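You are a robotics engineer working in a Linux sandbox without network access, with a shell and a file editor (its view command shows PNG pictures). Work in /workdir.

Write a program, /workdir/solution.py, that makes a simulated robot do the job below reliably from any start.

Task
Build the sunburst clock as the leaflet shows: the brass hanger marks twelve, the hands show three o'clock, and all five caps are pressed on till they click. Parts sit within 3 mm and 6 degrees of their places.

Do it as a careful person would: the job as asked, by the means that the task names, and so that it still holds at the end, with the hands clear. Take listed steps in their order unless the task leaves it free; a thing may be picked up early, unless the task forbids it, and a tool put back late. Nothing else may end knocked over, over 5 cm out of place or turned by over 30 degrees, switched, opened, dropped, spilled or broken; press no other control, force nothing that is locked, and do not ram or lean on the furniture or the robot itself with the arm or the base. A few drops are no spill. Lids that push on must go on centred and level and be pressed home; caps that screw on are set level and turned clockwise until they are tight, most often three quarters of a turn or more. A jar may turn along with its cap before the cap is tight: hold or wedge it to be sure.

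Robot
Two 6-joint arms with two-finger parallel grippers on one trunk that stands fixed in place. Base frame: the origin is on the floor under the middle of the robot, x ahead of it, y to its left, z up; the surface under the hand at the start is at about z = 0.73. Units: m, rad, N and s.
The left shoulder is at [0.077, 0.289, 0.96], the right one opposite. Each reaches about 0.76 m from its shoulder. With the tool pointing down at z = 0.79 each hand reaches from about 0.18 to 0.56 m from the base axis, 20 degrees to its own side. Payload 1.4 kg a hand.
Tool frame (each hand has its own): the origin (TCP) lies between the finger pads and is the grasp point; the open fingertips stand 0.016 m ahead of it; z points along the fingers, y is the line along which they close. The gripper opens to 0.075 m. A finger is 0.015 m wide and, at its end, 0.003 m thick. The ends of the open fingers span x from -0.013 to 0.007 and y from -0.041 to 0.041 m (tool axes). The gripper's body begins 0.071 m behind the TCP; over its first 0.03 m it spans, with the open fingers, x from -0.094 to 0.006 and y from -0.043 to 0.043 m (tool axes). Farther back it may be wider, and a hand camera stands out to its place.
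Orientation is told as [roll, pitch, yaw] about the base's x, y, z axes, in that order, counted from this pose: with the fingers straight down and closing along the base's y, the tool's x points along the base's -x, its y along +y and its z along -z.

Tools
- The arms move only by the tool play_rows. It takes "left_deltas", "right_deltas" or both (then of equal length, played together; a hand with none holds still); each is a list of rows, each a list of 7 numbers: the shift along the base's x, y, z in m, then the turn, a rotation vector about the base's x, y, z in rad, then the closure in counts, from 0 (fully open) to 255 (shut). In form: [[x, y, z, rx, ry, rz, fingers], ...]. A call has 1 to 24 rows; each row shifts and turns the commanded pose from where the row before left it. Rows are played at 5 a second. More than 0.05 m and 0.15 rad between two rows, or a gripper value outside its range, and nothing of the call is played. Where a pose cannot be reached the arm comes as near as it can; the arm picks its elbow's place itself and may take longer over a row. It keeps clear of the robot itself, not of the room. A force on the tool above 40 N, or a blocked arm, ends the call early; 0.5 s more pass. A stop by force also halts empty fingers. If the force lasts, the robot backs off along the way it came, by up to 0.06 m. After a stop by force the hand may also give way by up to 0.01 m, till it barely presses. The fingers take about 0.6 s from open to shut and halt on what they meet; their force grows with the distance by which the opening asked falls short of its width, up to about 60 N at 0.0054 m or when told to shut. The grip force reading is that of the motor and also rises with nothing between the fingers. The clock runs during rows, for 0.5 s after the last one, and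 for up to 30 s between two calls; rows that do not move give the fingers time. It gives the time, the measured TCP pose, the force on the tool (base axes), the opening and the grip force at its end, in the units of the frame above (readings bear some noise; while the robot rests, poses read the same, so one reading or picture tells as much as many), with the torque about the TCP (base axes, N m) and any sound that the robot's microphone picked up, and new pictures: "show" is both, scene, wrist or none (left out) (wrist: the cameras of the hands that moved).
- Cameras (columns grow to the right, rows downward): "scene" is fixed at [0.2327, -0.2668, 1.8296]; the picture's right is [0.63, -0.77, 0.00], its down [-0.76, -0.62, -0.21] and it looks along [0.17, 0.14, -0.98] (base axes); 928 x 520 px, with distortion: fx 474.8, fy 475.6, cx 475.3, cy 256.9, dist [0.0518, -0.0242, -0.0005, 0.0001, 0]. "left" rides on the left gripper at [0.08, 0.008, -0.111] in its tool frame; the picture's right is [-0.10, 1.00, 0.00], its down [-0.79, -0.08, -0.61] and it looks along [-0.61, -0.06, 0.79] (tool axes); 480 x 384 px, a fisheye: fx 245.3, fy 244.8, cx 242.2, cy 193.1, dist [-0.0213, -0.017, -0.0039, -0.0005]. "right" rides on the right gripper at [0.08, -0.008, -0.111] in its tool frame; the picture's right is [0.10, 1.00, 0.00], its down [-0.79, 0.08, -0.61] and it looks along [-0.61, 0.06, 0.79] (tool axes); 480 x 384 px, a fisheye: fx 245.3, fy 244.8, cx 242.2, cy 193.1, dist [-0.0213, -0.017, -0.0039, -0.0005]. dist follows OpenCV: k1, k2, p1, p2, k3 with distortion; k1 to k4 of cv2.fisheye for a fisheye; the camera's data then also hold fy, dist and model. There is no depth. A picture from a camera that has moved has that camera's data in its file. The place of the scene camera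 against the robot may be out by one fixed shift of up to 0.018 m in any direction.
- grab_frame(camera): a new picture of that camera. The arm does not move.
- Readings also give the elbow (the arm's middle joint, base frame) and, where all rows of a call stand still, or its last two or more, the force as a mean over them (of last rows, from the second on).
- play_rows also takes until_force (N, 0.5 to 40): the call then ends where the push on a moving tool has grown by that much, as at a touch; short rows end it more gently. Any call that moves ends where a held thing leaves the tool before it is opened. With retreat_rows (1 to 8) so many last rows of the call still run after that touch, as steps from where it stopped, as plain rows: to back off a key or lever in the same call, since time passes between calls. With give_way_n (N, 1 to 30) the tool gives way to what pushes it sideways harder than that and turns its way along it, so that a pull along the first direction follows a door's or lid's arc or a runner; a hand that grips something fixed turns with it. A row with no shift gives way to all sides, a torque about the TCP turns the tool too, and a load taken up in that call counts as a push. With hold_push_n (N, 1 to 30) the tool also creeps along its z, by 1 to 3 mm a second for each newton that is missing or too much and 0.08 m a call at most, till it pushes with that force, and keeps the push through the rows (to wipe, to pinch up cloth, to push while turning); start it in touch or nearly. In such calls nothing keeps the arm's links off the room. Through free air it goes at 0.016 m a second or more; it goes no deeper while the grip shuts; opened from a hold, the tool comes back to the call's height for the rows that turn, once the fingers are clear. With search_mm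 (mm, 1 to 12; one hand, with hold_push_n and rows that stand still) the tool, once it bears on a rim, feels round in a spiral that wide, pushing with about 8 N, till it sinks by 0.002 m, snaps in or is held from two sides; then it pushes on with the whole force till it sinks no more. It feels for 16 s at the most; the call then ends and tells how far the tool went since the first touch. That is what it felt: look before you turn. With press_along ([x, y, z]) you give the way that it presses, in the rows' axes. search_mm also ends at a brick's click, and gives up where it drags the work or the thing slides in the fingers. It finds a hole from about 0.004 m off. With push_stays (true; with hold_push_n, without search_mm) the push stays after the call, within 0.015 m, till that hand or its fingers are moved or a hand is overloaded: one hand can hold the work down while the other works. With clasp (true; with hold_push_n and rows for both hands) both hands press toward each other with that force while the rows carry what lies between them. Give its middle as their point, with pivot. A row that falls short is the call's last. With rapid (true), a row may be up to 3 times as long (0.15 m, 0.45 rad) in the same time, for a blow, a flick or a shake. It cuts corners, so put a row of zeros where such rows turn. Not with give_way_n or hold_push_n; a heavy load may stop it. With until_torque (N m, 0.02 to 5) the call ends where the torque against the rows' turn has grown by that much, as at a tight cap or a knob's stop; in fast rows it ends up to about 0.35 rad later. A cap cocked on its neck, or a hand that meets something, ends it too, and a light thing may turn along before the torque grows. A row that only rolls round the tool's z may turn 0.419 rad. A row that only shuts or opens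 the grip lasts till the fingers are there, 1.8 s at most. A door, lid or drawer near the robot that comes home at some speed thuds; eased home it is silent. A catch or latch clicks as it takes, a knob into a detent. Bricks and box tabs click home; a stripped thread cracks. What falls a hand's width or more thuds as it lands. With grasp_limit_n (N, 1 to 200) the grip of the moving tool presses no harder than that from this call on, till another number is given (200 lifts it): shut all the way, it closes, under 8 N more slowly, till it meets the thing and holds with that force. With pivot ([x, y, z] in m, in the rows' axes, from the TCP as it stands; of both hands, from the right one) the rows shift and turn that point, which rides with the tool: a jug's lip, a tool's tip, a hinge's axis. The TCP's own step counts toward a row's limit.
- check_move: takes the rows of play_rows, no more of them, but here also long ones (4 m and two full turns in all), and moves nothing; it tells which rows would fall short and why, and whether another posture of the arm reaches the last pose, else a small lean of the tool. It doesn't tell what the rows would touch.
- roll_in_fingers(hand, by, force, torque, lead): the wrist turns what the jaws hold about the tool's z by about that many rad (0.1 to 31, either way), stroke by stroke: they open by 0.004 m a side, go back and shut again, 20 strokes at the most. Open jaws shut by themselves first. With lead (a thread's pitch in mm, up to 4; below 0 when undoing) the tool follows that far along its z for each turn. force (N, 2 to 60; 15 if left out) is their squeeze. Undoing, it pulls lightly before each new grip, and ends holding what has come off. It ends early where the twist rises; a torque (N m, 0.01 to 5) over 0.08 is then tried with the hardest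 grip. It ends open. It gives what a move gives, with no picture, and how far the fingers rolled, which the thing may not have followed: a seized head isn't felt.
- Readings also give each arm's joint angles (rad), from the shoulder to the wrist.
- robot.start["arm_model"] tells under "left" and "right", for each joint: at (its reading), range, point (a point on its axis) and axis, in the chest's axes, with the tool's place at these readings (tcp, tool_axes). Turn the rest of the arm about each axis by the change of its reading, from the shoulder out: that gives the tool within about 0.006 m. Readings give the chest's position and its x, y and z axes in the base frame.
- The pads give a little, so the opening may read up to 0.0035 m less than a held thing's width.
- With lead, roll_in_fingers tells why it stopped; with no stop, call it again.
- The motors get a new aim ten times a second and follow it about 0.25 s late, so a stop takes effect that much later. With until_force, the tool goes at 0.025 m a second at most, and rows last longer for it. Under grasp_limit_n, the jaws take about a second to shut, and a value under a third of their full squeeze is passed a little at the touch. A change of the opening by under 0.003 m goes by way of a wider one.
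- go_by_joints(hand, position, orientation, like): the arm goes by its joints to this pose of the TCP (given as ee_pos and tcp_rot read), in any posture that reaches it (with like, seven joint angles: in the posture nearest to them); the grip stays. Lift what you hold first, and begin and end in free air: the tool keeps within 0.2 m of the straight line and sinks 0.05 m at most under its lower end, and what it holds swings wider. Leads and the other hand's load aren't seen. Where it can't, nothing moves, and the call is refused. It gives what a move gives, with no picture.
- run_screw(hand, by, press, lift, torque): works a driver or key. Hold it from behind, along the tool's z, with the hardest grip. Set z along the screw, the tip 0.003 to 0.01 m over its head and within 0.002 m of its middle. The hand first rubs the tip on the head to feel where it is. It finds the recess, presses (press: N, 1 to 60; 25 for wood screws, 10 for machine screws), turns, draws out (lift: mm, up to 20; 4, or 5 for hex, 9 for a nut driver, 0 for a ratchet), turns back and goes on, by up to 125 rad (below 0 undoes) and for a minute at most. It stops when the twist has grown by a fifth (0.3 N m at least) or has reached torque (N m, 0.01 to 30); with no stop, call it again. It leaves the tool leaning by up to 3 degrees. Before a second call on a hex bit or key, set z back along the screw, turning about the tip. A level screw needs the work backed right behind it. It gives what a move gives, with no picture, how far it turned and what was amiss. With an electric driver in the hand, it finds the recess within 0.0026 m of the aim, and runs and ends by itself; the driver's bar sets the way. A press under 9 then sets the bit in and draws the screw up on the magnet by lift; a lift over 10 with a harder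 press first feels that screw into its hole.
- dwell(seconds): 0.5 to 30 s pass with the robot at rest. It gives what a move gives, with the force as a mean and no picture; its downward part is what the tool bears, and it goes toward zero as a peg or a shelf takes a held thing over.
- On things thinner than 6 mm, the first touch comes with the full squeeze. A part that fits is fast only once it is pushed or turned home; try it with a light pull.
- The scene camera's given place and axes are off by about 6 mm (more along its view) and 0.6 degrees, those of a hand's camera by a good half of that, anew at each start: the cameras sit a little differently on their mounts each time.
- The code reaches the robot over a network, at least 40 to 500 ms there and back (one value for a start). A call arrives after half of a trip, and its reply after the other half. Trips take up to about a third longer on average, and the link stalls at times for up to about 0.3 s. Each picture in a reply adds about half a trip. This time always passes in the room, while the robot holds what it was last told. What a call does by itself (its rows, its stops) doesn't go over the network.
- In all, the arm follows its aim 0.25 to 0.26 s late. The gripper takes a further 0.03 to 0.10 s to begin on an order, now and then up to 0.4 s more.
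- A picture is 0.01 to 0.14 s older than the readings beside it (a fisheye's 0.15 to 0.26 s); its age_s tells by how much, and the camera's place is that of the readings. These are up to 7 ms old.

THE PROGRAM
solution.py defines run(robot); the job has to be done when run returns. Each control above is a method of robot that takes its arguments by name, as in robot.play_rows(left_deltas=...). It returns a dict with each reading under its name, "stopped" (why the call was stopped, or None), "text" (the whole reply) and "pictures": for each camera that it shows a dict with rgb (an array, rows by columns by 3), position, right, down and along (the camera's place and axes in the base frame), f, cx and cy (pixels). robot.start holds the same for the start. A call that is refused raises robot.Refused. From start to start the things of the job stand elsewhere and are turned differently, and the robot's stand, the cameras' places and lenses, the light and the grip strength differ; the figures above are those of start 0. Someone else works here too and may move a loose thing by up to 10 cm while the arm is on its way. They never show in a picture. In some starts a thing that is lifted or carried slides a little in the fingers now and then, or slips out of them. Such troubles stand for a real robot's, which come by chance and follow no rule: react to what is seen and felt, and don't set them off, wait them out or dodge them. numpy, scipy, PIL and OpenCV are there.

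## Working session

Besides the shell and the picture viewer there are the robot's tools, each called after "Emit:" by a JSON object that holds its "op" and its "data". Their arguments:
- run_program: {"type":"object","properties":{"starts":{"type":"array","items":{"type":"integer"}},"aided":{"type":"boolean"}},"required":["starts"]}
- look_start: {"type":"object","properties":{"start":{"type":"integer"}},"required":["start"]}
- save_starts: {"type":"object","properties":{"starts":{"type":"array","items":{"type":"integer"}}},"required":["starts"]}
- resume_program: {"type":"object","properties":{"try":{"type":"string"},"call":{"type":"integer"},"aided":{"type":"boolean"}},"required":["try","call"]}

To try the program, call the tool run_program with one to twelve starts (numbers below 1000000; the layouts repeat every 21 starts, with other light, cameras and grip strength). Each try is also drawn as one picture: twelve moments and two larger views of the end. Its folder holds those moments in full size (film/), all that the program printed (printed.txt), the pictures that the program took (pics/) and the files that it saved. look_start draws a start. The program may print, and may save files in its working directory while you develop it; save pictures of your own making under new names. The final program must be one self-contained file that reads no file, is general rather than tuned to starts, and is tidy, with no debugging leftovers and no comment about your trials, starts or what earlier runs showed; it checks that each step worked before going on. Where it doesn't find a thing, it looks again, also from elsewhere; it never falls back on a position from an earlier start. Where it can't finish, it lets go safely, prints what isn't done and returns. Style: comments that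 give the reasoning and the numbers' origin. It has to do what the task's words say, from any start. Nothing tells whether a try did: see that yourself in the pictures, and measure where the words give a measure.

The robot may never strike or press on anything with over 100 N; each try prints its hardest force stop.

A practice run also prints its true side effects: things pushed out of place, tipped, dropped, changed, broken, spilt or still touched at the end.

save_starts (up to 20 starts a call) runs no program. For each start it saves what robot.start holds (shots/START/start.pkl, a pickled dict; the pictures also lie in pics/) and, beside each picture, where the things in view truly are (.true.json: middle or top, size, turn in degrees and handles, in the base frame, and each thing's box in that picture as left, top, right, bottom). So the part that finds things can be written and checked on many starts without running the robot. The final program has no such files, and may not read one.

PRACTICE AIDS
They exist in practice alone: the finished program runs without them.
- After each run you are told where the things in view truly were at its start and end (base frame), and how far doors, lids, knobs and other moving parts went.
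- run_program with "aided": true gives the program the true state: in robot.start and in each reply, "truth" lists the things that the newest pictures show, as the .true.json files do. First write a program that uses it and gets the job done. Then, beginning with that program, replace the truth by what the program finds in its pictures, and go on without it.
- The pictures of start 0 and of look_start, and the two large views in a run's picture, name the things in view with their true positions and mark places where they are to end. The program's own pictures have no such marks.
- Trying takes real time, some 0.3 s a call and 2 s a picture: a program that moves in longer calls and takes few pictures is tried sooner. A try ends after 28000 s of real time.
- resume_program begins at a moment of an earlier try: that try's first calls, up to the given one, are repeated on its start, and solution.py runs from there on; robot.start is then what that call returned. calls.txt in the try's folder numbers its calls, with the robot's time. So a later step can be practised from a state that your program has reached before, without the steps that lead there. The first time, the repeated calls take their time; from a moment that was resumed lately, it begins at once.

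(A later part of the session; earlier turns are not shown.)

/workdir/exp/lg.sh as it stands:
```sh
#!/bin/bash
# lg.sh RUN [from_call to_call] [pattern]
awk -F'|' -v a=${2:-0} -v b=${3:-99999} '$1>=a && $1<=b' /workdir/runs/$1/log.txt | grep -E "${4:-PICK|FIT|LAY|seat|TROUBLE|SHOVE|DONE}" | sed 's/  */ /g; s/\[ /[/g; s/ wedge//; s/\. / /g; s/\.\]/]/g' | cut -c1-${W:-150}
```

```bash
cd /workdir; cat src/50_world.py
```

```text
# ---------------------------------------------------------------- the table top as a map

CELL = 2 * MM
MAP_CORNER = np.array([0.12, -0.88])
MAP = np.stack(np.mgrid[:380, :660], -1) * CELL + MAP_CORNER  # the middle of each cell


def cells(points):
    index = np.clip(((points[..., :2] - MAP_CORNER) / CELL + 0.5).astype(int), 0, np.array(MAP.shape[:2]) - 1)
    return index[..., 0], index[..., 1]


def window(points, margin):
    """The part of the map round some points."""
    low, high = cells(points.min(0) - margin), cells(points.max(0) + margin)
    return slice(low[0], high[0] + 1), slice(low[1], high[1] + 1)


def disc(radius):
    return cv2.getStructuringElement(cv2.MORPH_ELLIPSE, (2 * round(radius / CELL) + 1,) * 2)


def paint(heights, shape, pose):
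    """Raises a map of heights to the top of a shape."""
    area = window(apply(pose, np.vstack(shape.solids)), CELL)
    top = shape.moved(pose).top(MAP[area].reshape(-1, 2))
    heights[area] = np.maximum(heights[area], top.reshape(heights[area].shape))


def resting_poses(kind, pose, heights):
    """How a part can lie near a place: on the facet of the ground's hull that is under its middle.

    Close to a step the middle may be on either side, so the facets 8 mm round it count as well.
    """
    level = shift(*pose[:2, 3]) @ rz(heading(pose))
    ground = np.c_[kind.footprint, heights[cells(apply(level, at_height(kind.footprint, 0)))]]
    planes = ConvexHull(np.vstack([ground, np.r_[kind.middle, 0]])).equations
    planes = planes[planes[:, 2] > 0.5]
    poses = []
    for point in kind.middle + np.vstack([(0, 0), circle(min(8 * MM, kind.radius / 3), 6)]) if len(planes) else []:
        z = -(planes[:, :2] @ point + planes[:, 3]) / planes[:, 2]
        normal, along = planes[z.argmin(), :3], np.cross((0, 1, 0), planes[z.argmin(), :3])
        tilted = shift(*point, z.min())
        tilted[:3, :3] = np.c_[unit(along), np.cross(normal, unit(along)), normal]
        tilted = level @ tilted @ shift(*-point)
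        if all(norm(tilted[:3, 2] - other[:3, 2]) > 3 * DEG for other in poses):
            poses.append(tilted)
    return poses


# ---------------------------------------------------------------- finding things

# Tints and their spread, as those of the kinds; shadows spread the brightness.
SURROUNDINGS = {"board": ((0, 0, -0.1), (0.035, 0.03, 0.3)), "table": ((0.17, -0.19, 0.08), (0.03, 0.035, 0.2)),
                "base": ((0.24, -0.30, 0), (0.04, 0.05, 0.3)), "paper": ((0.06, -0.03, 0.2), (0.035, 0.04, 0.2)),
                "gleam": ((0.2, -0.75, 0.1), (0.05, 0.12, 0.25))}


def likeness(colours):
    """For colours relative to the board's, the probability of each kind's tint and of each of the surroundings."""
    level = np.log(np.maximum(colours, 0) + 0.03).astype(np.float32)
    tint = np.stack([level[..., 0] - level[..., 1], level[..., 2] - level[..., 1], level[..., 1] - 0.03])
    density = {}
    for name, (mean, sigma) in {**SURROUNDINGS, **{kind: kind.tint for kind in KINDS if kind is not MINUTE_HAND}}.items():
        distance = sum(((part - m) / s) ** 2 for part, m, s in zip(tint, mean, sigma))
        density[name] = (1 + distance / 6) ** -4.5 * float(1e-4 / np.prod(sigma))
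    total = sum(density.values()) + 2e-4
    density[MINUTE_HAND] = density[HOUR_HAND]
    density[CAP] = density[CAP] + density.pop("gleam")
    # In bright light maple is as pale as table or paper, or burns out to the board's hue.
    density["pale"] = density[MAPLE] + density["table"] + density["paper"] + density["board"] * (colours[..., 1] > 1.25)
    return {name: value / total for name, value in density.items()}


def mosaic(views, heights):
    """The colours on a surface as seen from above, each cell mostly from the view that is nearest and steepest."""
    colours, total = np.zeros(MAP.shape[:2] + (3,), np.float32), np.full(MAP.shape[:2], 1e-9, np.float32)
    for view in views:
        area = window(view.pose[None, :3, 3], 0.42)
        points = np.dstack([MAP[area], heights[area]])
        sight, pixels = view.pose[:3, 3] - points, view.project(points)
        steepness = sight[..., 2] / norm(sight)
        weight = view.shows(pixels) * (steepness > 0.45) * steepness ** 8 / norm(sight) ** 4
        colours[area] += weight[..., None] * view.colours(pixels) / view.white
        total[area] += weight
    return colours / total[..., None], total > 1e-6


def match_outline(kind, share, allowed, least=0.27):
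    """Level poses at which a map of a kind's likeness is high inside the kind's outline and low just outside."""
    hints = (cv2.blur(share, (3, 3) if kind.radius < 0.02 else (5, 5)) > least) & allowed
    count, labels = cv2.connectedComponents(cv2.dilate(hints.astype(np.uint8), disc(8 * MM)))
    half = int(kind.radius / CELL) + 5
    turns = [0.0] if kind.is_round else np.arange(0, 360, 10) * DEG
    templates = []
    for turn in turns:
        inside = np.zeros((2 * half + 1,) * 2, np.float32)
        inside[tuple(((kind.footprint - kind.middle) @ rz(turn)[:2, :2].T / CELL + half).round().astype(int).T)] = 1
        ring = cv2.dilate(inside, disc(8 * MM)) - cv2.dilate(inside, disc(2 * MM))
        templates.append(inside / inside.sum() - ring / ring.sum())
    found = []
    for label in range(1, count):
        blob = labels == label
        if (hints & blob).sum() * CELL ** 2 < 0.2 * len(kind.footprint) * (1.5 * MM) ** 2:
            continue
        area = window(MAP[blob], kind.radius / 2)
        scores = np.array([cv2.filter2D(share[area], -1, template, borderType=cv2.BORDER_REPLICATE)
                           for template in templates]) * (blob & allowed)[area]
        while scores.max() > least:
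            turn, i, j = np.unravel_index(scores.argmax(), scores.shape)
            found.append((scores.max(), shift(*MAP[area][i, j]) @ rz(turns[turn]) @ shift(*-kind.middle)))
            scores[:, norm(MAP[area] - MAP[area][i, j]) < max(0.55 * kind.radius, 11 * MM)] = 0
    return found


def side_contrast(view, pose):
    """How much brighter a wedge's top is than what lies beside it (as a logarithm), on the side where that is least."""
    radius = np.linspace(25, 95, 15) * MM
    contrasts = []
    for side in (1, -1):
        inner, outer = (view.project(apply(pose, at_height(np.c_[radius - PIN_CIRCLE, side * (wedge_half_width(radius) + by)], WEDGE_THICK)))
                        for by in (-2.5 * MM, 2.5 * MM))
        ratio = (view.colours(inner)[:, 2].clip(0) + 8) / (view.colours(outer)[:, 2].clip(0) + 8)
        shown = view.shows(inner) & view.shows(outer)
        contrasts += [np.log(np.median(ratio[shown]))] if shown.sum() > 3 else []
    return min(contrasts, default=1)


def outline_of(mask, smallest):
    """The convex hull of the largest patch of a mask, once everything thinner than `smallest` is gone."""
    opened = cv2.morphologyEx(mask.astype(np.uint8), cv2.MORPH_OPEN, disc(smallest / 2))
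    count, labels, sizes, _ = cv2.connectedComponentsWithStats(cv2.dilate(opened, disc(smallest)))
    hull = np.zeros(mask.shape, np.uint8)
    if count > 1:
        patch = (labels == 1 + sizes[1:, cv2.CC_STAT_AREA].argmax()) * opened
        cv2.fillConvexPoly(hull, cv2.convexHull(cv2.findNonZero(patch)), 1)
    return hull > 0


def hole_contrast(view, top):
    """How much darker the middle of a cap's top is than the ring round it, in units of that ring's unevenness."""
    middles = top + at_height(np.mgrid[-2:3, -2:3].reshape(2, -1).T * 0.75 * MM, 0)[:, None]
    ring, hole = (np.log(view.colours(view.project(middles + at_height(points, 0))).mean(-1).clip(0) + 8)
                  for points in (circle(5.2 * MM, 16), np.vstack([circle(2 * MM, 8), circle(MM, 4)])))
    level = np.median(ring, 1, keepdims=True)
    return (np.percentile(level - hole, 70, axis=1) / (abs(ring - level).mean(1) + 0.05)).max()


class Part:
    def __init__(self, kind, pose, quality=1.0):
        self.kind, self.pose, self.quality = kind, pose, quality
        self.fitted = self.is_home = self.doubted = False  # done with; heard or felt to be down; wouldn't go on its pin
        self.moves, self.tried = 0, []  # how often it was laid out, and the grasps tried since

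    @property
    def middle(self):
        return apply(self.pose, np.r_[self.kind.middle, self.kind.height / 2])

    def overlap(self, other):
        """The share of this part's volume that another part claims too."""
        inner = apply(inverse(other.pose) @ self.pose, self.kind.tops[::3] * (1, 1, 0.5))
        return ((other.kind.shape.top(inner[:, :2]) > inner[:, 2]) & (inner[:, 2] > -MM)).mean()


class World:
    """What is known of the table top: the fixed things as a map of heights, and the parts."""

    def __init__(self, board):
        self.board = self.clock = board
        self.parts, self.former, self.seats = [], [], []
        self.block_bonus = dict.fromkeys(HANDS, 0.15)  # a hand is most likely on its block till it has been gripped
        local = apply(inverse(board), at_height(MAP.reshape(-1, 2), 0)).reshape(MAP.shape[:2] + (3,))
        self.board_depth, self.base_distance = board_depth(local), norm(local[..., :2])
        self.ground = np.where(self.board_depth > 0, BOARD_TOP, TABLE)
        for radius, height in ((BASE_RADIUS, RIM_TOP), (RIM_RADIUS, FLOOR)):
            self.ground[self.base_distance < radius] = BOARD_TOP + height
        self.fixed, self.in_play = self.ground.copy(), np.ones(MAP.shape[:2], bool)
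        self.unexplained = ~self.in_play  # ground that doesn't look bare, though no part is known there
        self.landmarks = board_shape() + base_shape()

    def white(self, views):
        """The board's colour as one camera sees it; all tints are relative to it."""
        colours, seen = mosaic(views, self.ground)
        return np.median(colours[seen & (self.board_depth > 0.01) & (self.base_distance > 0.14)], 0)

    def learn_surroundings(self, views):
        """Finds the table's outline, the leaflet, the cloth, and the hanger that marks twelve."""
        colours, seen = mosaic(views, self.ground)
        share = {name: value * seen for name, value in likeness(colours).items()}
        table = outline_of((share["table"] + share[MAPLE] > 0.5) | (self.board_depth > 0), 0.03)
        leaflet = outline_of((share["paper"] > 0.7) & (MAP[..., 0] > self.board[0, 3] + 0.2), 0.012)
        # The cloth has the colour of brass, but is wider than any cap.
        yellow = cv2.morphologyEx((share[CAP] > 0.4).astype(np.uint8), cv2.MORPH_CLOSE, disc(2 * MM))
        cloth = cv2.morphologyEx(cv2.morphologyEx(yellow, cv2.MORPH_OPEN, disc(10 * MM)), cv2.MORPH_CLOSE, disc(0.04)) > 0
        # The leaflet leans back by 32 degrees from its foot; 1.8 is a little steeper. Cleats ring the base.
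        self.fixed += np.minimum(1.8 * CELL * np.cumsum(leaflet, 0), 0.26) + 0.01 * leaflet + 0.03 * cloth
        self.fixed[(self.base_distance > BASE_RADIUS) & (self.base_distance < 0.128)] = BOARD_TOP + 0.011
        # The tall and short pins tell the clock's angle up to a quarter turn, and the hanger tells the quarter.
        pins, prior = pins_shape(), spread([0.7 * MM] * 3, [0.1 * DEG] * 2, 3 * DEG)
        nearest = sorted(views, key=lambda view: -len(view.outline(pins, self.board)[0]) / norm(view.pose[:3, 3] - self.board[:3, 3]))[:6]
        trials = [[fit_edges(view, pins, self.board @ rz(turn), prior, [(self.landmarks, self.board)]) for view in nearest]
                  for turn in np.arange(0, 90, 6) * DEG]
        fits = max(trials, key=lambda fits: np.average([fit.support for fit in fits], weights=[fit.count + 1 for fit in fits]))
        quarters = self.board @ rz(np.median([heading(inverse(self.board) @ fit.pose) for fit in fits]) + np.arange(4) * np.pi / 2)
        self.clock = quarters[share[CAP][cells(apply(quarters, at_height(circle(3 * MM, 8) + (0.126, 0), 0)))].sum(1).argmax()]
        self.landmarks += pins.moved(inverse(self.board) @ self.clock)
        for thing in [base_shape()] + [prism(circle(2.5 * MM, 8), FLOOR, SHORT_PIN if hour % 3 else TALL_PIN)
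                                       .moved(hour_frame(hour) @ shift(PIN_CIRCLE)) for hour in range(12)]:
            paint(self.fixed, thing, self.clock)
        hanger = norm(MAP - apply(self.clock, np.array([0.123, 0, 0]))[:2]) < 0.016
        self.in_play = table & ~leaflet & ~cloth & ~hanger & (self.board_depth > -0.3)
        plain = np.where(self.board_depth > 0, share["board"] * (colours[..., 1] < 1.25), share["table"] + share["base"] + share[MAPLE]) > 0.3
        self.unexplained = cv2.morphologyEx((~plain & seen).astype(np.uint8), cv2.MORPH_OPEN, disc(4 * MM)) > 0

    def on_base(self, part):
        return self.base_distance[cells(part.middle)] < BASE_RADIUS

    def heights(self, without=()):
        heights = self.fixed.copy()
        for part in self.parts:
            if part not in without:
                paint(heights, part.kind.shape, part.pose)
        return heights

    def blockers(self, point, without=()):
        """What may hide something at a point."""
        return [(part.kind.shape, part.pose) for part in self.parts if part not in without
                and norm(part.middle - point) < 0.14] + [(self.landmarks, self.board)]

    def clearest(self, views, kind, pose):
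        """The views, the best for seeing a part first."""
        def worth(view):
            outline = apply(pose, at_height(kind.footprint[::7], kind.height))
            sight = view.pose[:3, 3] - pose[:3, 3]
            return view.shows(view.project(outline)).mean() ** 3 * sight[2] / norm(sight) ** 3
        return sorted(views, key=worth, reverse=True)

    def locate(self, kind, pose, view, sigma, without=()):
        """The part of a kind that lies near a pose, with a quality from 0 to 1: its edges' support, if its tint is right.
        Seen at a slant a top may gleam in any colour, so the tint counts little for a part that is known already."""
        ground = self.ground if self.base_distance[cells(pose[:3, 3])] > 0.16 else self.heights(without)
        blockers = self.blockers(pose[:3, 3], without)
        for sigma in (sigma, 1.5 * MM):
            # A cap is too small for its size in the picture to tell its height.
            prior = spread([sigma] * 2, (0.5 if kind.upright is CAP else 1.2) * MM, [1.5 * DEG] * 2, 1e-4 if kind.is_round else sigma / kind.radius)
            poses = resting_poses(kind, pose, ground)
            starts = [(lying, 0) for lying in poses]
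            # On its pin a part lies lower than the map of heights allows; that is likelier than lying askew on top.
            starts += [(seat @ rz(heading(pose) - heading(seat)), 0.1) for other, seat in self.seats
                       if other is kind and norm(seat[:2, 3] - pose[:2, 3]) < 8 * MM]
            if kind in HANDS:
                starts += [(shift(*pose[:2, 3], self.ground[cells(pose[:3, 3])] + BLOCK) @ rz(heading(pose)), self.block_bonus[kind])]
            fits = [(fit_edges(view, kind.shape, lying, prior, blockers), bonus) for lying, bonus in starts]
            fit = max(fits, key=lambda item: item[0].support + item[1], default=[Fit(pose, prior, 0.0, 0)])[0]
            pose = fit.pose
        known = any(part in self.parts for part in without)
        quality = fit.support * np.clip((self.tinted(kind, pose, view) or 0) / 0.5, 0.8 * known, 1)
        # The table can be as pale as maple, and the board's edge and a shadow make half a wedge's outline.
        if kind is MAPLE:
            quality *= np.clip(side_contrast(view, pose) / 0.12, 0.45, 1)
        return Part(kind, pose, quality)

    def locate_askew(self, part, view):
        """A part that has fallen onto pins or other parts may lie at any tilt. So free a fit always scores a little higher."""
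        kind, blockers, fits = part.kind, self.blockers(part.middle, [part]), []
        starts = [part.pose] + resting_poses(kind, part.pose, self.ground)[:1] + resting_poses(kind, part.pose, self.heights([part]))[:2]
        for pose in [shift(*step) @ start for start in starts for step in np.vstack([(0, 0), circle(8 * MM, 5)])]:
            for sigma in (4 * MM, 2 * MM):
                fit = fit_edges(view, kind.shape, pose, spread([sigma] * 3, [sigma / kind.radius] * 3), blockers)
                pose = fit.pose
            fits.append(fit)
        fit = max(fits, key=lambda fit: fit.support)
        return Part(kind, fit.pose, (fit.support - 0.09) * min((self.tinted(kind, fit.pose, view) or 0) / 0.5, 1))

    def relocate(self, part, view):
        """A known part as a view shows it. Its place is searched more widely, and a cap is tried in every posture."""
        found = [self.locate(part.kind, part.pose, view, 2.5 * MM, [part])]
        if found[0].quality < 0.62 and (found[0].quality > 0.15 or part in self.parts):
            middle = shift(*part.middle)
            motions = [shift(*step) for step in circle(5 * MM, 5)]
            if found[0].quality < 0.4 and part in self.parts:
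                motions += [shift(*step) for step in circle(11 * MM, 7)]
                motions += [middle @ rz(turn * DEG) @ inverse(middle) for turn in (-24, -12, 12, 24) if not part.kind.is_round]
            found += [self.locate(part.kind, motion @ part.pose, view, 2.5 * MM, [part]) for motion in motions]
        best = max(found, key=lambda seen: seen.quality - 8 * norm(seen.middle - part.middle))
        if best.quality < 0.55 and part.kind in WEDGES + [ROSETTE] and (part in self.parts or self.on_base(part)):
            best = max(best, self.locate_askew(part, view), key=lambda seen: seen.quality)
        if part.kind.upright is CAP and best.quality > 0.3:
            centre = shift(*best.middle[:2], part.pose[2, 3]) @ rz(heading(part.pose))
            others = [(kind, turn) for kind in CAP.postures for turn in ([0] if kind.is_round else np.arange(8) * np.pi / 4)]
            found = [best] + [self.locate(kind, centre @ rz(turn), view, 1.5 * MM, [part]) for kind, turn in others]
            trace("   postures", best.middle * 1e3, np.array([seen.quality * 100 for seen in found]))  #DBG
            # An upturned cap's edges are faint, but its hole tells it. A cap rarely lies on its side, unless it was laid so.
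            hole = max(hole_contrast(view, apply(seen.pose, np.r_[0, 0, CAP.height])) for seen in found[1:3])
            bonus = {CAP: 0.09 - 0.06 * part.doubted, UPTURNED_CAP: 0.13 + hole / 40, LYING_CAP: 0.16 * (part.kind is LYING_CAP)}
            trace("   hole", hole)  #DBG
            best = max(found, key=lambda seen: seen.quality + bonus[seen.kind])
            # From afar or at a slant the postures look alike, so only a plain difference counts.
            sight = view.pose[:3, 3] - best.middle
            is_plain = best.quality > found[0].quality + 0.25 or best.kind is UPTURNED_CAP and hole > 8
            if best.kind is not part.kind and not is_plain and (norm(sight) > 0.2 or sight[2] < 0.62 * norm(sight)):
                best = Part(part.kind, shift(*(best.middle - part.middle)[:2]) @ part.pose, best.quality)
        return best

    def clash(self, part, without=None):
        """True if a part seems to lie where another one is, or right over a fitted one of its kind."""
        return any(max(part.overlap(other), other.overlap(part)) > 0.3
                   or other.fitted and other.kind is part.kind.upright and norm((other.middle - part.middle)[:2]) < 14 * MM
                   for other in self.parts if other is not without and norm(other.middle - part.middle) < 0.1)

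    def forget(self, part):
        if part in self.parts:
            self.parts.remove(part)
            self.former.append(part)

    def forget_moved(self, view, blockers):
        """Drops the loose parts whose places are plainly empty in a view."""
        eye = view.pose[:3, 3]
        for part in [part for part in self.parts if not part.fitted]:
            sight = eye - part.middle
            if norm(sight) < 0.3 and sight[2] > 0.6 * norm(sight) and part.kind.upright is not CAP:
                share = self.tinted(part.kind, part.pose, view, 0.9)
                hidden = any(shape.hides(apply(inverse(place), eye), apply(inverse(place), part.middle[None]))[0]
                             for shape, place in blockers + self.blockers(part.middle, [part]))
                if share is not None and share < 0.15 and not hidden and self.locate(part.kind, part.pose, view, 2.5 * MM, [part]).quality < 0.4:
                    trace("   gone", part.kind.name, part.middle * 1e3)  #DBG
                    self.forget(part)

    def tinted(self, kind, pose, view, least=0.4):
        """The share of a part's top that has the right tint, or None if too little of it is in the picture."""
        pixels = view.project(apply(pose, kind.tops[::3]))
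        shown = view.shows(pixels)
        if shown.mean() < least:
            return None
        share = likeness(view.colours(pixels[shown]) / view.white)
        return share["pale" if kind is MAPLE else kind.upright].mean()

    def missing(self, kind):
        return kind.count - sum(part.kind.upright is kind for part in self.parts)

    def search(self, views, least, everywhere=False):
        """Adds the parts that aren't known yet, as far as these views show them with the least quality."""
        surface = self.ground.copy()
        for part in self.parts:
            if part.fitted:
                paint(surface, part.kind.shape, part.pose)
        colours, seen = mosaic(views, surface + 0.01)
        share = likeness(colours)
        # Maple is told from the table by being brighter than its surroundings.
        brighter = cv2.morphologyEx(np.log(np.maximum(colours[..., 2], 0.03)), cv2.MORPH_TOPHAT, disc(24 * MM))
        share[MAPLE] = share["pale"] * np.clip(brighter / 0.25 - 0.2, 0, 1)
        # Highlights and reflections eat into a cap's brass.
        share[CAP] = np.maximum(share[CAP], 0.7 * cv2.dilate(share[CAP], disc(2 * MM)))
        found = []
        for kind in filter(self.missing, KINDS):
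            taken = np.zeros(surface.shape)
            for part in self.parts:
                if part.kind.tint is kind.tint:
                    paint(taken, part.kind.shape, part.pose)
            open_ground = seen & self.in_play & (cv2.dilate(taken, disc(2 * MM)) == 0)
            # The base is full of shapes and colours like the parts', so it is searched only for what was lost near it.
            lost = [part for part in self.former if part.kind.upright is kind and part not in self.parts]
            if not everywhere and all(self.base_distance[cells(part.middle)] > 0.19 for part in lost):
                open_ground &= self.base_distance > 0.135
            matches = match_outline(kind, share[kind].astype(np.float32), open_ground)
            # Sunlit patches of the table give many hints of maple.
            for _, pose in sorted(matches, key=lambda match: -match[0])[:self.missing(kind) + (12 if kind is MAPLE else 4)]:
                trace("   match", kind.name, pose[:2, 3] * 1e3, _)  #DBG
                pose[2, 3] = surface[cells(pose[:3, 3])]
                parts = [self.relocate(Part(kind, pose), view) for view in self.clearest(views, kind, pose)[:2]]
                found.append(max(parts, key=lambda part: part.quality + 0.2 * (part is parts[0])))
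                found[-1].quality = np.mean([part.quality for part in parts])
                # The fit slides from a cap to one that touches it, so the map tells their places better.
                if kind is CAP and any(score > 0.55 and 13 * MM < norm((other - pose)[:2, 3]) < 20 * MM for score, other in matches):
                    found[-1].pose = shift(*(pose - found[-1].pose)[:2, 3]) @ found[-1].pose
        for part in sorted(found, key=lambda part: -part.quality):
            trace("   found", part.kind.name, part.middle * 1e3, round(part.quality, 2), self.clash(part))  #DBG
            if part.quality > least and self.missing(part.kind.upright) and not self.clash(part):
                self.parts.append(part)
                self.unexplained &= norm(MAP - part.middle[:2]) > part.kind.radius + 0.012
                # What has been tried on a part still counts when it is found again.
                for old in self.former:
                    if old.kind.upright is part.kind.upright and norm(old.middle - part.middle) < 0.015:
                        part.tried, part.moves, part.doubted = old.tried, old.moves, old.doubted
```

```bash
cd /workdir; ls runs/024_start214/s | awk -F_ '$1>=940 && $1<=990'; cat exp/sh.py; cat exp/fr.py; grep -n "HAND\|hand" src/35_models.py
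```

```text
0941_seen.jpg
0947_load.jpg
0950_load.jpg
0954_load.jpg
0957_load.jpg
0959_load.jpg
0965_seen.jpg
import sys,cv2,numpy as np
f=sys.argv[1]; cols=int(sys.argv[2]); sc=float(sys.argv[3]); ims=[]
for n in sys.argv[4:]:
    im=cv2.imread(f'/workdir/runs/{f}/{n}.png' if f!='-' else n)
    if im is None: continue
    im=cv2.resize(im,None,fx=sc,fy=sc,interpolation=cv2.INTER_AREA); n=n[-24:]
    cv2.putText(im,n,(4,14),0,.5,(0,0,0),3); cv2.putText(im,n,(4,14),0,.5,(0,255,255),1); ims.append(im)
while len(ims)%cols: ims.append(ims[0]*0)
cv2.imwrite('/workdir/view/m.png',np.vstack([np.hstack(ims[i:i+cols]) for i in range(0,len(ims),cols)]))
# fr.py RUN COLS SCALE calls... : the full pictures of these calls
import sys,rp,cv2,numpy as np,pickle,glob
run,cols,sc=sys.argv[1],int(sys.argv[2]),float(sys.argv[3]); L=rp.load('/workdir/runs/'+run,False)
idx=[i for i,(n,k,r) in enumerate(L) if n=='grab_frame']
files=sorted(glob.glob('/workdir/runs/'+run+'/pics/*.png'),key=lambda f:int(f.split('/')[-1].split('_')[0]))
files=[f for f in files if not f.split('/')[-1].startswith('000')]
ims=[]
for c in map(int,sys.argv[4:]):
    k=min(range(len(idx)),key=lambda j:abs(idx[j]-c)); im=cv2.resize(cv2.imread(files[k]),None,fx=sc,fy=sc,interpolation=cv2.INTER_CUBIC if sc>1 else cv2.INTER_AREA)
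    cv2.putText(im,str(idx[k]),(4,16),0,.55,(0,255,255),2); ims.append(im)
while len(ims)%cols: ims.append(ims[0]*0)
cv2.imwrite('/workdir/view/m.png',np.vstack([np.hstack(ims[i:i+cols]) for i in range(0,len(ims),cols)])); print(len(idx),len(files))
38:def hand_shape(widest, half_width, tip):
39:    """A clock hand along x (sizes in mm): the hub, and the blade and the tail at the hub's foot."""
80:HOUR_HAND = Kind("hour hand", 1, hand_shape(36, 6.5, 52), ((0.06, 0.03, -0.85), (0.05, 0.06, 0.3)))
81:MINUTE_HAND = Kind("minute hand", 1, hand_shape(54, 4.5, 71), HOUR_HAND.tint)
88:WEDGES, HANDS = [PADAUK, MAPLE, WALNUT], [HOUR_HAND, MINUTE_HAND]
90:KINDS = WEDGES + [ROSETTE] + HANDS + [CAP]
91:BLOCK = 7 * MM  # the hands are delivered on blocks of this height
```

```bash
cd /workdir/exp; OMP_NUM_THREADS=1 python3 fr.py 024_start214 3 1.0 959 965 967 969 977 981; cp ../view/m.png ../view/m1.png; python3 sh.py - 3 1.0 ../runs/024_start214/s/0947_load.jpg ../runs/024_start214/s/0959_load.jpg ../runs/024_start214/s/0965_seen.jpg
```

```text
348 348
```

View /workdir/view/m1.png

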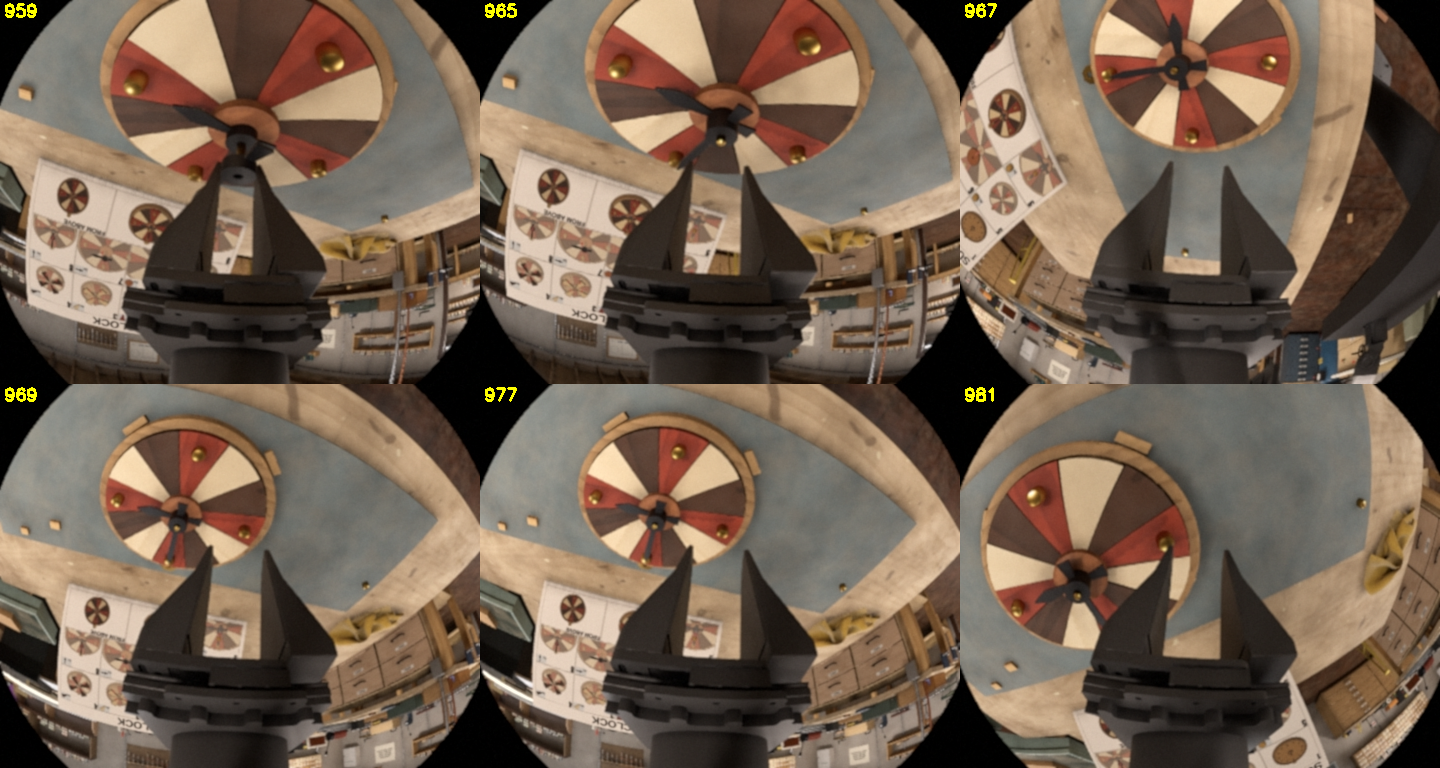

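View /workdir/view/m.png

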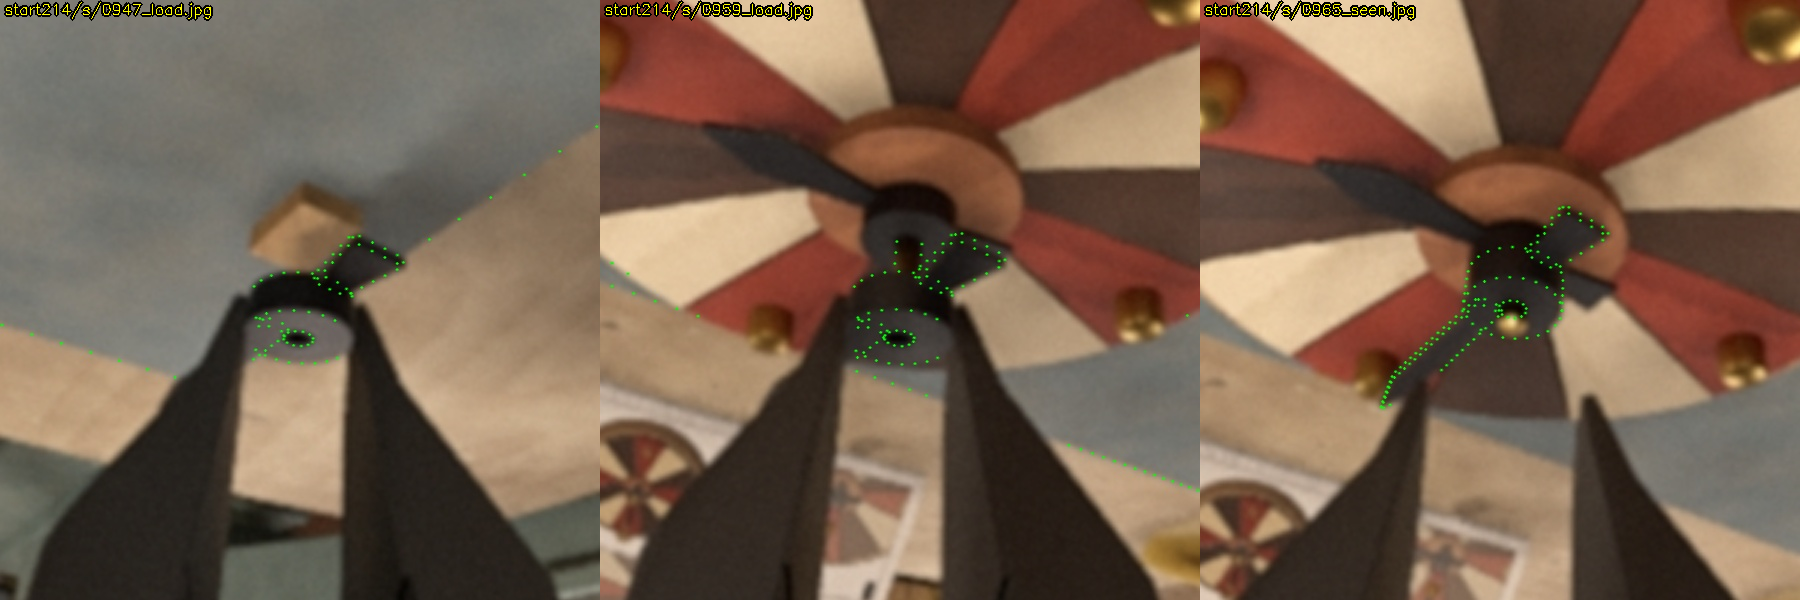

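```bash
cd /workdir; W=130 exp/lg.sh 024_start214 985 1110 "." | grep -v "match" | head -70; cat src/45_calibration.py
```

```text
985|1701 look 0.42 434 [3.6 0.5 0.1 0.1 -0.6 0.3]
987|1707 look 0.58 170 [-0.6 0.3 1 0.3 0.2 0.2]
989|1710 look None None [0 0 0 0 -0 -0]
991|1714 look None None [0 0 0 0 0 0]
993|1719 look None None [-0 0 0 -0 -0 0]
993|1719 found minute hand [464.2 -185.7 797.2] 0.34 False
995|1722 look 0.57 62 [-1.1 -0.5 0.3 -0.1 0.2 0 ]
995|1722 found minute hand [682.2 -717.4 735.5] 0.25 False
995|1722 found minute hand [717.9 -719.3 734.7] 0.23 False
997|1726 look 0.74 69 [1.2 -1 0.2 -0.2 -0.1 -0.1]
999|1729 look 0.42 46 [-1.2 1 -0.1 0.2 0.1 -0.1]
1001|1731 look None None [0 -0 0 -0 -0 -0]
1005|1742 look None None [0 -0 0 0 -0 -0]
1007|1746 look None None [0 0 0 0 0 0]
1007|1746 found minute hand [244.8 76.7 734.6] 0.3 False
1007|1746 found minute hand [244.7 37.3 734.3] 0.3 False
1010|1753 look 0.39 266 [1.1 0.2 1 0.1 -0.3 0 ]
1012|1756 look None None [0 0 0 -0 0 -0]
1014|1759 look None None [0 0 0 0 -0 0]
1014|1759 found minute hand [518.4 -63 750.3] 0.1 False
1016|1762 look 0.39 584 [1.9 0.3 -1.1 -0.1 -0.3 -0.1]
1018|1764 look 0.47 314 [1.1 0.2 0.9 -0 -0.3 0 ]
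1020|1768 look 0.46 652 [1.3 -1 0.2 -0.3 -0.2 0.1]
1020|1768 TROUBLE no loose minute hand is to be seen
1023|1771 look 0.45 716 [0.5 -0.8 -0.2 -0.3 -0.2 0 ]
1027|1779 look None None [0 0 0 0 -0 -0]
1027|1779 found minute hand [466.3 -187.4 797.2] 0.4 False
1029|1784 look None None [0 0 0 -0 0 -0]
1029|1784 found minute hand [466.6 -188.4 796.3] 0.34 False
1032|1791 look 0.43 391 [-0.1 -0.8 0.4 0.1 -0.1 0.1]
1034|1796 look None None [0 -0 0 -0 0 -0]
1034|1796 found minute hand [512.7 -180.9 786.7] 0.14 False
1034|1796 found minute hand [476.2 -186.9 804.1] 0.12 False
1036|1799 look None None [0 -0 0 0 -0 0]
1038|1803 look 0.44 478 [1.7 0.6 0.1 0.1 -0.4 0 ]
1041|1809 look 0.63 134 [-1.1 0.9 0.6 0.3 0.2 0.1]
1043|1813 look None None [0 0 0 0 0 -0]
1045|1817 look None None [0 0 -0 0 0 0]
1045|1817 found minute hand [464 -185.7 797 ] 0.36 False
1045|1817 found minute hand [453.6 -717.7 734.2] 0.14 False
1047|1820 look 0.65 59 [-0.5 -0.9 0.8 -0.2 0 -0.1]
1049|1824 look 0.73 63 [0.6 -0.6 -0.1 -0.1 -0 -0.2]
1051|1827 look 0.43 47 [-0.9 -0.3 0.6 0 0.1 -0.1]
1053|1829 look None None [0 0 -0 0 -0 0]
1057|1840 look None None [0 0 -0 -0 -0 0]
1057|1840 found minute hand [477.3 -219.3 785.1] 0.12 False
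1059|1845 look None None [0 0 -0 0 -0 0]
1059|1845 found minute hand [245.6 28.7 734.5] 0.3 False
1059|1845 found minute hand [245.6 67.9 734.3] 0.29 False
1061|1849 look None None [-0 -0 0 0 -0 -0]
1063|1852 look None None [0 0 0 -0 0 0]
1065|1857 look 0.4 456 [0.5 -0.6 0.3 -0.3 -0 -0.2]
1065|1857 found minute hand [514 -67.8 755.3] 0.01 False
1067|1860 look 0.43 428 [1.3 0.2 -0.7 -0.1 -0.2 -0.1]
1069|1863 look 0.42 579 [0.1 -1 -0.2 -0.3 0 -0 ]
1071|1867 look 0.43 372 [0.4 0.2 0.3 -0 -0.1 0 ]
1071|1867 found minute hand [503.4 -65.7 753.4] 0.21 False
1071|1867 found minute hand [470.7 -58.3 752.4] 0.17 False
1071|1867 found minute hand [398.9 -62 750.1] 0.11 False
1071|1867 TROUBLE no loose minute hand is to be seen
1074|1871 look 0.41 433 [0.2 0.3 0.7 0.1 -0.2 0 ]
1078|1877 look None None [-0 0 0 -0 0 0]
1078|1877 found minute hand [465.8 -187.8 797 ] 0.44 False
1080|1881 look None None [0 -0 0 0 0 0]
1082|1886 look 0.41 393 [0.3 -0.8 0.4 0.2 -0.1 0.1]
1082|1886 found minute hand [474.3 -186.3 807.2] 0.13 False
1084|1892 look None None [0 0 0 0 -0 0]
1084|1892 found minute hand [478.2 -188.1 795.8] 0.27 False
1084|1892 found minute hand [513.8 -176.1 789.6] 0.02 False
1086|1897 look 0.48 339 [1.8 -0 0.7 0.2 -0.4 0.1]


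# ---------------------------------------------------------------- calibration

class Calibration:
    """Where one hand and its camera truly are for given readings.

    The errors are a shift of the whole arm (3), an offset of each joint (6), the sag under gravity of joints two
    to five (4) and the lean of the trunk (2). A Kalman filter learns them from pictures of the board and the base.
    """

    # The readings are 2 to 6 degrees off, nearly all of it in the wrist; the usual sag was measured on the arm.
    USUAL = np.r_[0, 0, 0, 0, 0, 0.7, 0, 0, 0, 0.2, 1.45, 0.55, -1.8, 0, -0.7] * DEG
    SIGMA = np.r_[[8 * MM] * 3, np.array([0.7, 0.5, 0.4, 4, 3, 3, 0.4, 0.3, 0.3, 0.5, 0.15, 0.5]) * DEG]
    # What the calibration leaves over from one posture to the next.
    PLAY = spread([0.8 * MM] * 3, [0.07 * DEG] * 3, [0.2 * DEG] * 3, [0] * 6)

    def __init__(self, chain, mount):
        self.chain, self.mount = chain, mount
        # With the tool straight ahead the fingertips are only millimetres off, whatever the offsets are.
        ahead = chain.joints(shift(*chain.root + (0.35, 0, 0)) @ DOWN)
        basis = np.eye(15)
        basis[:3, 3:] = -difference(self.tool(ahead, 1e-6 * basis[3:]), chain.pose(ahead))[:, :3].T * 1e6
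        self.usual, self.basis = basis @ self.USUAL, basis * self.SIGMA
        self.errors, self.covariance = self.usual, self.basis @ self.basis.T

    def offsets(self, q, errors):
        """Each joint sags by its lever to the gripper's weight, counted from the lever of a middling posture."""
        pitches = np.cumsum(q[..., 1:4], -1)
        levers = np.cumsum((np.sin(pitches) * (self.chain.links + (0, 0, 0.08)))[..., ::-1], -1)[..., ::-1]
        loads = np.concatenate([levers / (0.4, 0.3, 0.15) - (1, 1, 0), -np.cos(pitches[..., 2:]) * np.sin(q[..., 4:5])], -1)
        return errors[..., 3:9] + (loads * errors[..., 9:13]) @ np.eye(6)[1:5]

    def footing(self, errors):
        return shift(*(errors[..., :3] + self.chain.root).T) @ rx(errors[..., 13]) @ ry(errors[..., 14]) \
            @ shift(*-self.chain.root)

    def tool(self, q, errors=None):
        errors = self.errors if errors is None else errors
        return self.footing(errors) @ self.chain.pose(q + self.offsets(q, errors))

    def joints(self, T):
        """The readings at which the tool truly has the pose T."""
        q = true = self.chain.joints(inverse(self.footing(self.errors)) @ T)
        for _ in range(3):
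            q = true - self.offsets(q, self.errors)
        return q

    def predict(self, view):
        view.pose = self.tool(view.q) @ self.mount

    def learn_mount(self, views):
        """The fingers are in every picture, and their outline places the camera against them."""
        covariance = spread([4 * MM] * 3, [0.25 * DEG] * 3)
        found = []
        for view in views:
            view.pose, view.free[:] = self.mount, True
            found.append(fit_edges(view, fingertips_shape(view.width), np.eye(4), covariance))
        steps = np.array([difference(fit.pose, np.eye(4)) for fit in found])
        self.mount = inverse(nudge(np.eye(4), np.median(steps, 0))) @ self.mount
        for view in views:
            view.mask_gripper(self.mount)

    def learn(self, view, shape, place, blockers=()):
        """Fits a shape that stands at a known place; corrects the view's pose by it and updates the errors."""
        self.predict(view)
        seems = self.tool(view.q) @ inverse(self.tool(view.q, self.errors + 1e-6 * np.eye(15))) @ place
        jacobian = difference(seems, place).T * 1e6
        expected = jacobian @ (self.covariance + self.PLAY) @ jacobian.T
        fit = fit_edges(view, shape, place, expected, blockers)
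        step = difference(fit.pose, place)
        # A weak or very surprising fit has caught the wrong edges (30 is far out for chi-square with 6 degrees).
        if fit.support < 0.38 or step @ np.linalg.solve(expected, step) > 30:
            return None
        gain = self.covariance @ jacobian.T @ np.linalg.inv(expected)
        self.errors = self.errors + gain @ step
        self.covariance = self.covariance - gain @ (expected - fit.covariance) @ gain.T
        view.pose = place @ inverse(fit.pose) @ view.pose
        return fit


def chroma(rgb):
    """Log ratios red/green and blue/green; they change little with the brightness."""
    level = np.log(np.asarray(rgb, np.float32) + 4)
    return level[..., [0, 2]] - level[..., 1:2]


def hit_level(origins, rays, z):
    return origins + rays * ((z - origins[..., 2]) / np.minimum(rays[..., 2], -0.05))[..., None]


def board_depth(points):
    """How far points of the base's frame lie inside the board's edge (below 0 outside)."""
    return np.minimum(points[..., :2] - BOARD_LOW, BOARD_HIGH - points[..., :2]).min(-1)


def rough_calibration(calibration, views, board=None):
    """Brings an arm to within a few pixels by colour alone: the board is the one blue thing on a wooden table.

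    Without a board's pose given, it is found and returned; the arm's own shift in x and y then counts as none.
    """
    pixels = np.mgrid[6:views[0].rgb.shape[1]:10, 6:views[0].rgb.shape[0]:10].reshape(2, -1).T.astype(float)
    index, rays, colours = [], [], []
    for i, view in enumerate(views):
        calibration.predict(view)
        seen = pixels[view.shows(pixels)]
        points = hit_level(view.pose[:3, 3], view.rays(seen) @ view.pose[:3, :3].T, BOARD_TOP)
        seen = seen[norm(points - view.pose[:3, 3]) < 0.5]
        index += [i] * len(seen)
        rays.append(view.rays(seen))
        colours.append(cv2.blur(view.rgb, (5, 5))[seen[:, 1].astype(int), seen[:, 0].astype(int)])
    rays, colours, q = np.vstack(rays), np.vstack(colours), np.array([view.q for view in views])
    redness = chroma(colours) @ (1, -1)
    lit = colours[:, 1] > 70
    # Wood is some 0.4 redder than the board, and the leaflet's paper some 0.15.
    blue = lit & (redness < np.percentile(redness[lit], 12) + 0.11)

    def ground(errors):
        cameras = (calibration.tool(q, errors) @ calibration.mount)[index]
        return hit_level(cameras[:, :3, 3], np.einsum("nij,nj->ni", cameras[:, :3, :3], rays), BOARD_TOP)

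    def misfit(points, place, scale):
        local = apply(inverse(place), points)
        inside = np.minimum(board_depth(local), norm(local[:, :2]) - BASE_RADIUS - 0.004)
        # Parts lie on the board, so a pixel that isn't blue there says less.
        wrong = np.maximum(0, np.where(blue, -inside, inside))
        return np.where(blue, 1, 0.7) * np.tanh(wrong / scale)

    free = [0, 1, 2, 6, 7, 8]
    if board is None:
        points = ground(calibration.errors)[::4]
        middle = np.median(ground(calibration.errors)[blue], 0)
        places = [shift(middle[0] + x, middle[1] + y, BOARD_TOP) @ rz(turn) for x in np.arange(-0.09, 0.1, 0.03)
                  for y in np.arange(-0.21, 0.22, 0.03) for turn in np.arange(-30, 31, 15) * DEG]
        depths = (board_depth(apply(inverse(place), points)) for place in places)
        scores = [((depth > 0) & (norm(points[:, :2] - place[:2, 3]) > BASE_RADIUS)) @ (blue[::4] - 0.5)
                  for depth, place in zip(depths, places)]
        board, free = places[np.argmax(scores)], free[2:]

    def unpack(x):
        errors = calibration.usual + calibration.basis[:, free] @ x[:len(free)]
        return errors, board @ (shift(*x[4:6] * 0.05) @ rz(x[6] * 0.1) if len(x) > 6 else np.eye(4))

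    x = np.zeros(6 if len(free) == 6 else 7)
    for scale in (0.04, 0.015, 0.006):
        x = least_squares(lambda x: np.r_[misfit(ground(unpack(x)[0]), unpack(x)[1], scale), 0.5 * x], x,
                          ftol=1e-3, diff_step=None, max_nfev=15).x
    calibration.errors, board = unpack(x)
    return board
```

```bash
cd /workdir; cat src/40_vision.py; cat exp/rl.py
```

```text
# ---------------------------------------------------------------- pictures

class View:
    """One picture of a hand's fisheye camera; `pose` is the best estimate of where it was taken."""

    def __init__(self, picture, q, width):
        self.lens, self.q, self.width = picture, q, width
        self.rgb = picture["rgb"]
        self.centre = np.array([picture["cx"], picture["cy"]])
        self.focal = np.array([picture["f"], picture["fy"]])
        self.pose, self.white = np.eye(4), 1
        self.free = np.ones(self.rgb.shape[:2], bool)

    def to_pixels(self, local):
        off_axis = np.hypot(local[..., 0], local[..., 1]) + 1e-12
        angle = np.arctan2(off_axis, local[..., 2])
        bent = np.minimum(angle, 1.3)
        bent = angle * np.polyval(np.r_[self.lens["dist"][::-1], 1], bent * bent)
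        return self.centre + self.focal * local[..., :2] * (bent / off_axis)[..., None]

    def project(self, points):
        return self.to_pixels((points - self.pose[:3, 3]) @ self.pose[:3, :3])

    def rays(self, pixels):
        """Directions in the camera's own frame."""
        plane = (pixels - self.centre) / self.focal
        angle = bent = norm(plane) + 1e-12
        for _ in range(6):
            angle = bent / np.polyval(np.r_[self.lens["dist"][::-1], 1], angle * angle)
        return np.c_[plane * (np.sin(angle) / bent)[:, None], np.cos(angle)]

    def mask_gripper(self, mount):
        """Leaves out the gripper, the picture's frame and the dark corners outside the lens circle."""
        rows, columns = self.rgb.shape[:2]
        free = np.zeros((rows, columns), np.uint8)
        cv2.circle(free, tuple(self.centre.astype(int).tolist()), int(1.03 * self.focal[0]), 1, -1)
        free[[0, -1]] = free[:, [0, -1]] = 0
        rings = [finger_rings(self.width, side) for side in (1, -1)]
        pieces = [finger[i:i + 2] for finger in rings for i in range(len(FINGER) - 1)]
        half = self.width / 2 + FINGER[-1, 3]
        pieces += [prism(rectangle((-0.045, -half), (FINGER_BACK, half)), -0.068, -0.058).solids[0],
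                   prism(rectangle((-0.09, -0.047), (FINGER_BACK, 0.047)), -0.16, -0.068).solids[0]]
        for piece in pieces:
            corners = piece.reshape(-1, 3)
            corners = np.vstack([corners, (corners + np.roll(corners, 1, 0)) / 2])
            pixels = self.to_pixels(apply(inverse(mount), corners))
            cv2.fillConvexPoly(free, cv2.convexHull(pixels.round().astype(np.int32)), 0)
        self.free = cv2.erode(free, np.ones((5, 5))) > 0

    def shows(self, pixels):
        column, row = np.moveaxis(np.clip(pixels.round().astype(int), 0, np.array(self.free.shape[::-1]) - 1), -1, 0)
        return self.free[row, column]

    def colours(self, pixels):
        where = np.atleast_3d(pixels.T).T.astype(np.float32) if pixels.ndim == 2 else pixels.astype(np.float32)
        found = cv2.remap(self.rgb, where, None, cv2.INTER_CUBIC, borderMode=cv2.BORDER_REPLICATE)
        return found.reshape(pixels.shape[:-1] + (3,)).astype(np.float32)

    def outline(self, shape, pose, blockers=()):
        """Visible edge points of a shape at a pose: in space, in the picture, and the picture's normal there."""
        edges = shape.edges
        sight = apply(inverse(pose), self.pose[:3, 3]) - edges[:, :3]
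        one, two = (sight * edges[:, 6:9]).sum(1) > 0, (sight * edges[:, 9:12]).sum(1) > 0
        edges = edges[np.choose(edges[:, 12].astype(int) + 1, [one & two, one != two, one | two])]
        points = apply(pose, edges[:, :3])
        pixels = self.project(points)
        along = self.project(points + 1e-4 * edges[:, 3:6] @ pose[:3, :3].T) - pixels
        # An edge that runs nearly along the line of sight has no direction in the picture.
        keep = self.shows(pixels) & (norm(along) * norm(points - self.pose[:3, 3]) > 0.25e-4 * self.focal[0])
        for other, place in blockers:
            back = inverse(place)
            keep[keep] = ~other.hides(apply(back, self.pose[:3, 3]), apply(back, points[keep]))
        return points[keep], pixels[keep], unit(along[keep])[:, ::-1] * (1, -1)

    def steps(self, pixels, normals, reach):
        """Colour steps across each edge point within `reach` pixels: their offsets, and weights from 0 to 1."""
        offsets = np.arange(-reach - 1.5, reach + 1.51, 0.5)
        line = pixels[:, None] + offsets[:, None] * normals[:, None]
        sideways = normals[:, None, ::-1] * (1, -1)
        profile = sum(self.colours(line + k * sideways) for k in (-1, 0, 1)) / 3
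        step = norm(profile[:, 4:] + profile[:, 3:-1] - profile[:, 1:-3] - profile[:, :-4]) / 3
        before, here, after = step[:, :-2], step[:, 1:-1], step[:, 2:]
        peak = (here > before) & (here >= after)
        fraction = np.where(peak, (before - after) / np.minimum(2 * (before + after - 2 * here), -1e-6), 0)
        # Grain makes steps of up to some 5 grey levels a pixel; a step of 10 counts half.
        return offsets[3:-3] + 0.5 * fraction, peak * here ** 2 / (here ** 2 + 10.0 ** 2)


Fit = namedtuple("Fit", "pose covariance support count")


def spread(*sigmas):
    return np.diag(np.square(np.hstack(sigmas)))


def fit_edges(view, shape, pose, covariance, blockers=(), start=None, reach=None):
    """Moves a shape until its edges lie on colour steps, held back by a prior (pose, covariance).

    Each step near an edge point pulls with a Gaussian weight that narrows as the fit closes in, so that
    shadows and grain lose to the steps that agree with one another. The search starts as wide as the prior's
    three sigma (`reach`, in pixels), and `support` is the mean weight at its end.
    """
    prior, stiffness = pose, np.linalg.inv(covariance)
    pose = pose if start is None else start
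    while True:
        points, pixels, normals = view.outline(shape, pose, blockers)
        if len(points) < 8:
            return Fit(prior, covariance, 0.0, 0)
        moved = view.project(points + 1e-5 * np.eye(3)[:, None]) - pixels
        gradient = (moved * normals).sum(2).T * 1e5
        jacobian = np.c_[gradient, np.cross(points - pose[:3, 3], gradient)]
        reach = reach or np.clip(3 * np.sqrt((jacobian @ covariance * jacobian).sum(1).mean()), 3, 14)
        offsets, weights = view.steps(pixels, normals, np.ceil(reach))
        so_far, step = difference(pose, prior), np.zeros(6)
        for width in np.geomspace(reach / 2, max(reach / 4, 0.5), 5):
            pull = weights * np.exp(-0.5 * ((offsets - (jacobian @ step)[:, None]) / width) ** 2)
            total = pull.sum(1)
            trust = jacobian.T * (total / (total + 0.15) / (2 * width ** 2))
            information = trust @ jacobian + stiffness
            step = np.linalg.solve(information, trust @ ((pull * offsets).sum(1) / (total + 1e-9)) - stiffness @ so_far)
        pose = nudge(pose, step)
        if reach <= 2:
            return Fit(pose, np.linalg.inv(information), total.mean(), len(points))
        reach = max(0.65 * reach, 2)
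# rl.py RUN last_call [calls to pickle...] : replays a run with its own solution; prints failed looks; pickles (builder, view) at the given looks
import sys,os,importlib.util,pickle,numpy as np,cv2,rp
cv2.setNumThreads(1)
run,last=sys.argv[1],int(sys.argv[2]); keep=set(map(int,sys.argv[3:]))
spec=importlib.util.spec_from_file_location('solution',f'/workdir/runs/{run}/solution.py'); S=importlib.util.module_from_spec(spec); sys.modules['solution']=S; spec.loader.exec_module(S)
R=rp.Replay('/workdir/runs/'+run); S.STATE['robot']=R; R.L=R.L[:last+1]
fe=S.fit_edges; got=[]
def fit_edges(view,shape,pose,cov,*a,**k):
    f=fe(view,shape,pose,cov,*a,**k); got.append((f,pose,cov)); del got[:-1]; return f
S.fit_edges=fit_edges
learn=S.Calibration.learn
def learn2(self,view,shape,place,blockers=()):
    if R.calls in keep:
        arms=B.arms; robots=[a.robot for a in arms]
        for a in arms: a.robot=None
        t,B.tables=B.tables,None
        pickle.dump((B,view,blockers),open(f'/tmp/st/{run}_{R.calls}.pkl','wb')); B.tables=t
        for a,r in zip(arms,robots): a.robot=r
    r=learn(self,view,shape,place,blockers); f,p,c=got[-1]; s=S.difference(f.pose,p)
    if r is None and R.calls>46 and f.count>0:
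        T=self.tool(view.q); print(run[9:],R.calls,'n',f.count,'sup %.2f chi %d'%(f.support,s@np.linalg.solve(c,s)),(S.difference(p@S.inverse(f.pose)@T,T)*S.SC).round(1),'at',(T[:3,3]*1e3).round(),'load' if B.load else '',flush=True)
    return r
S.Calibration.learn=learn2; S.print=lambda *a,**k:0
B=S.Builder(R)
try: B.build()
except (rp.End,SystemExit) as e: print(run,'end',R.calls,e)
```

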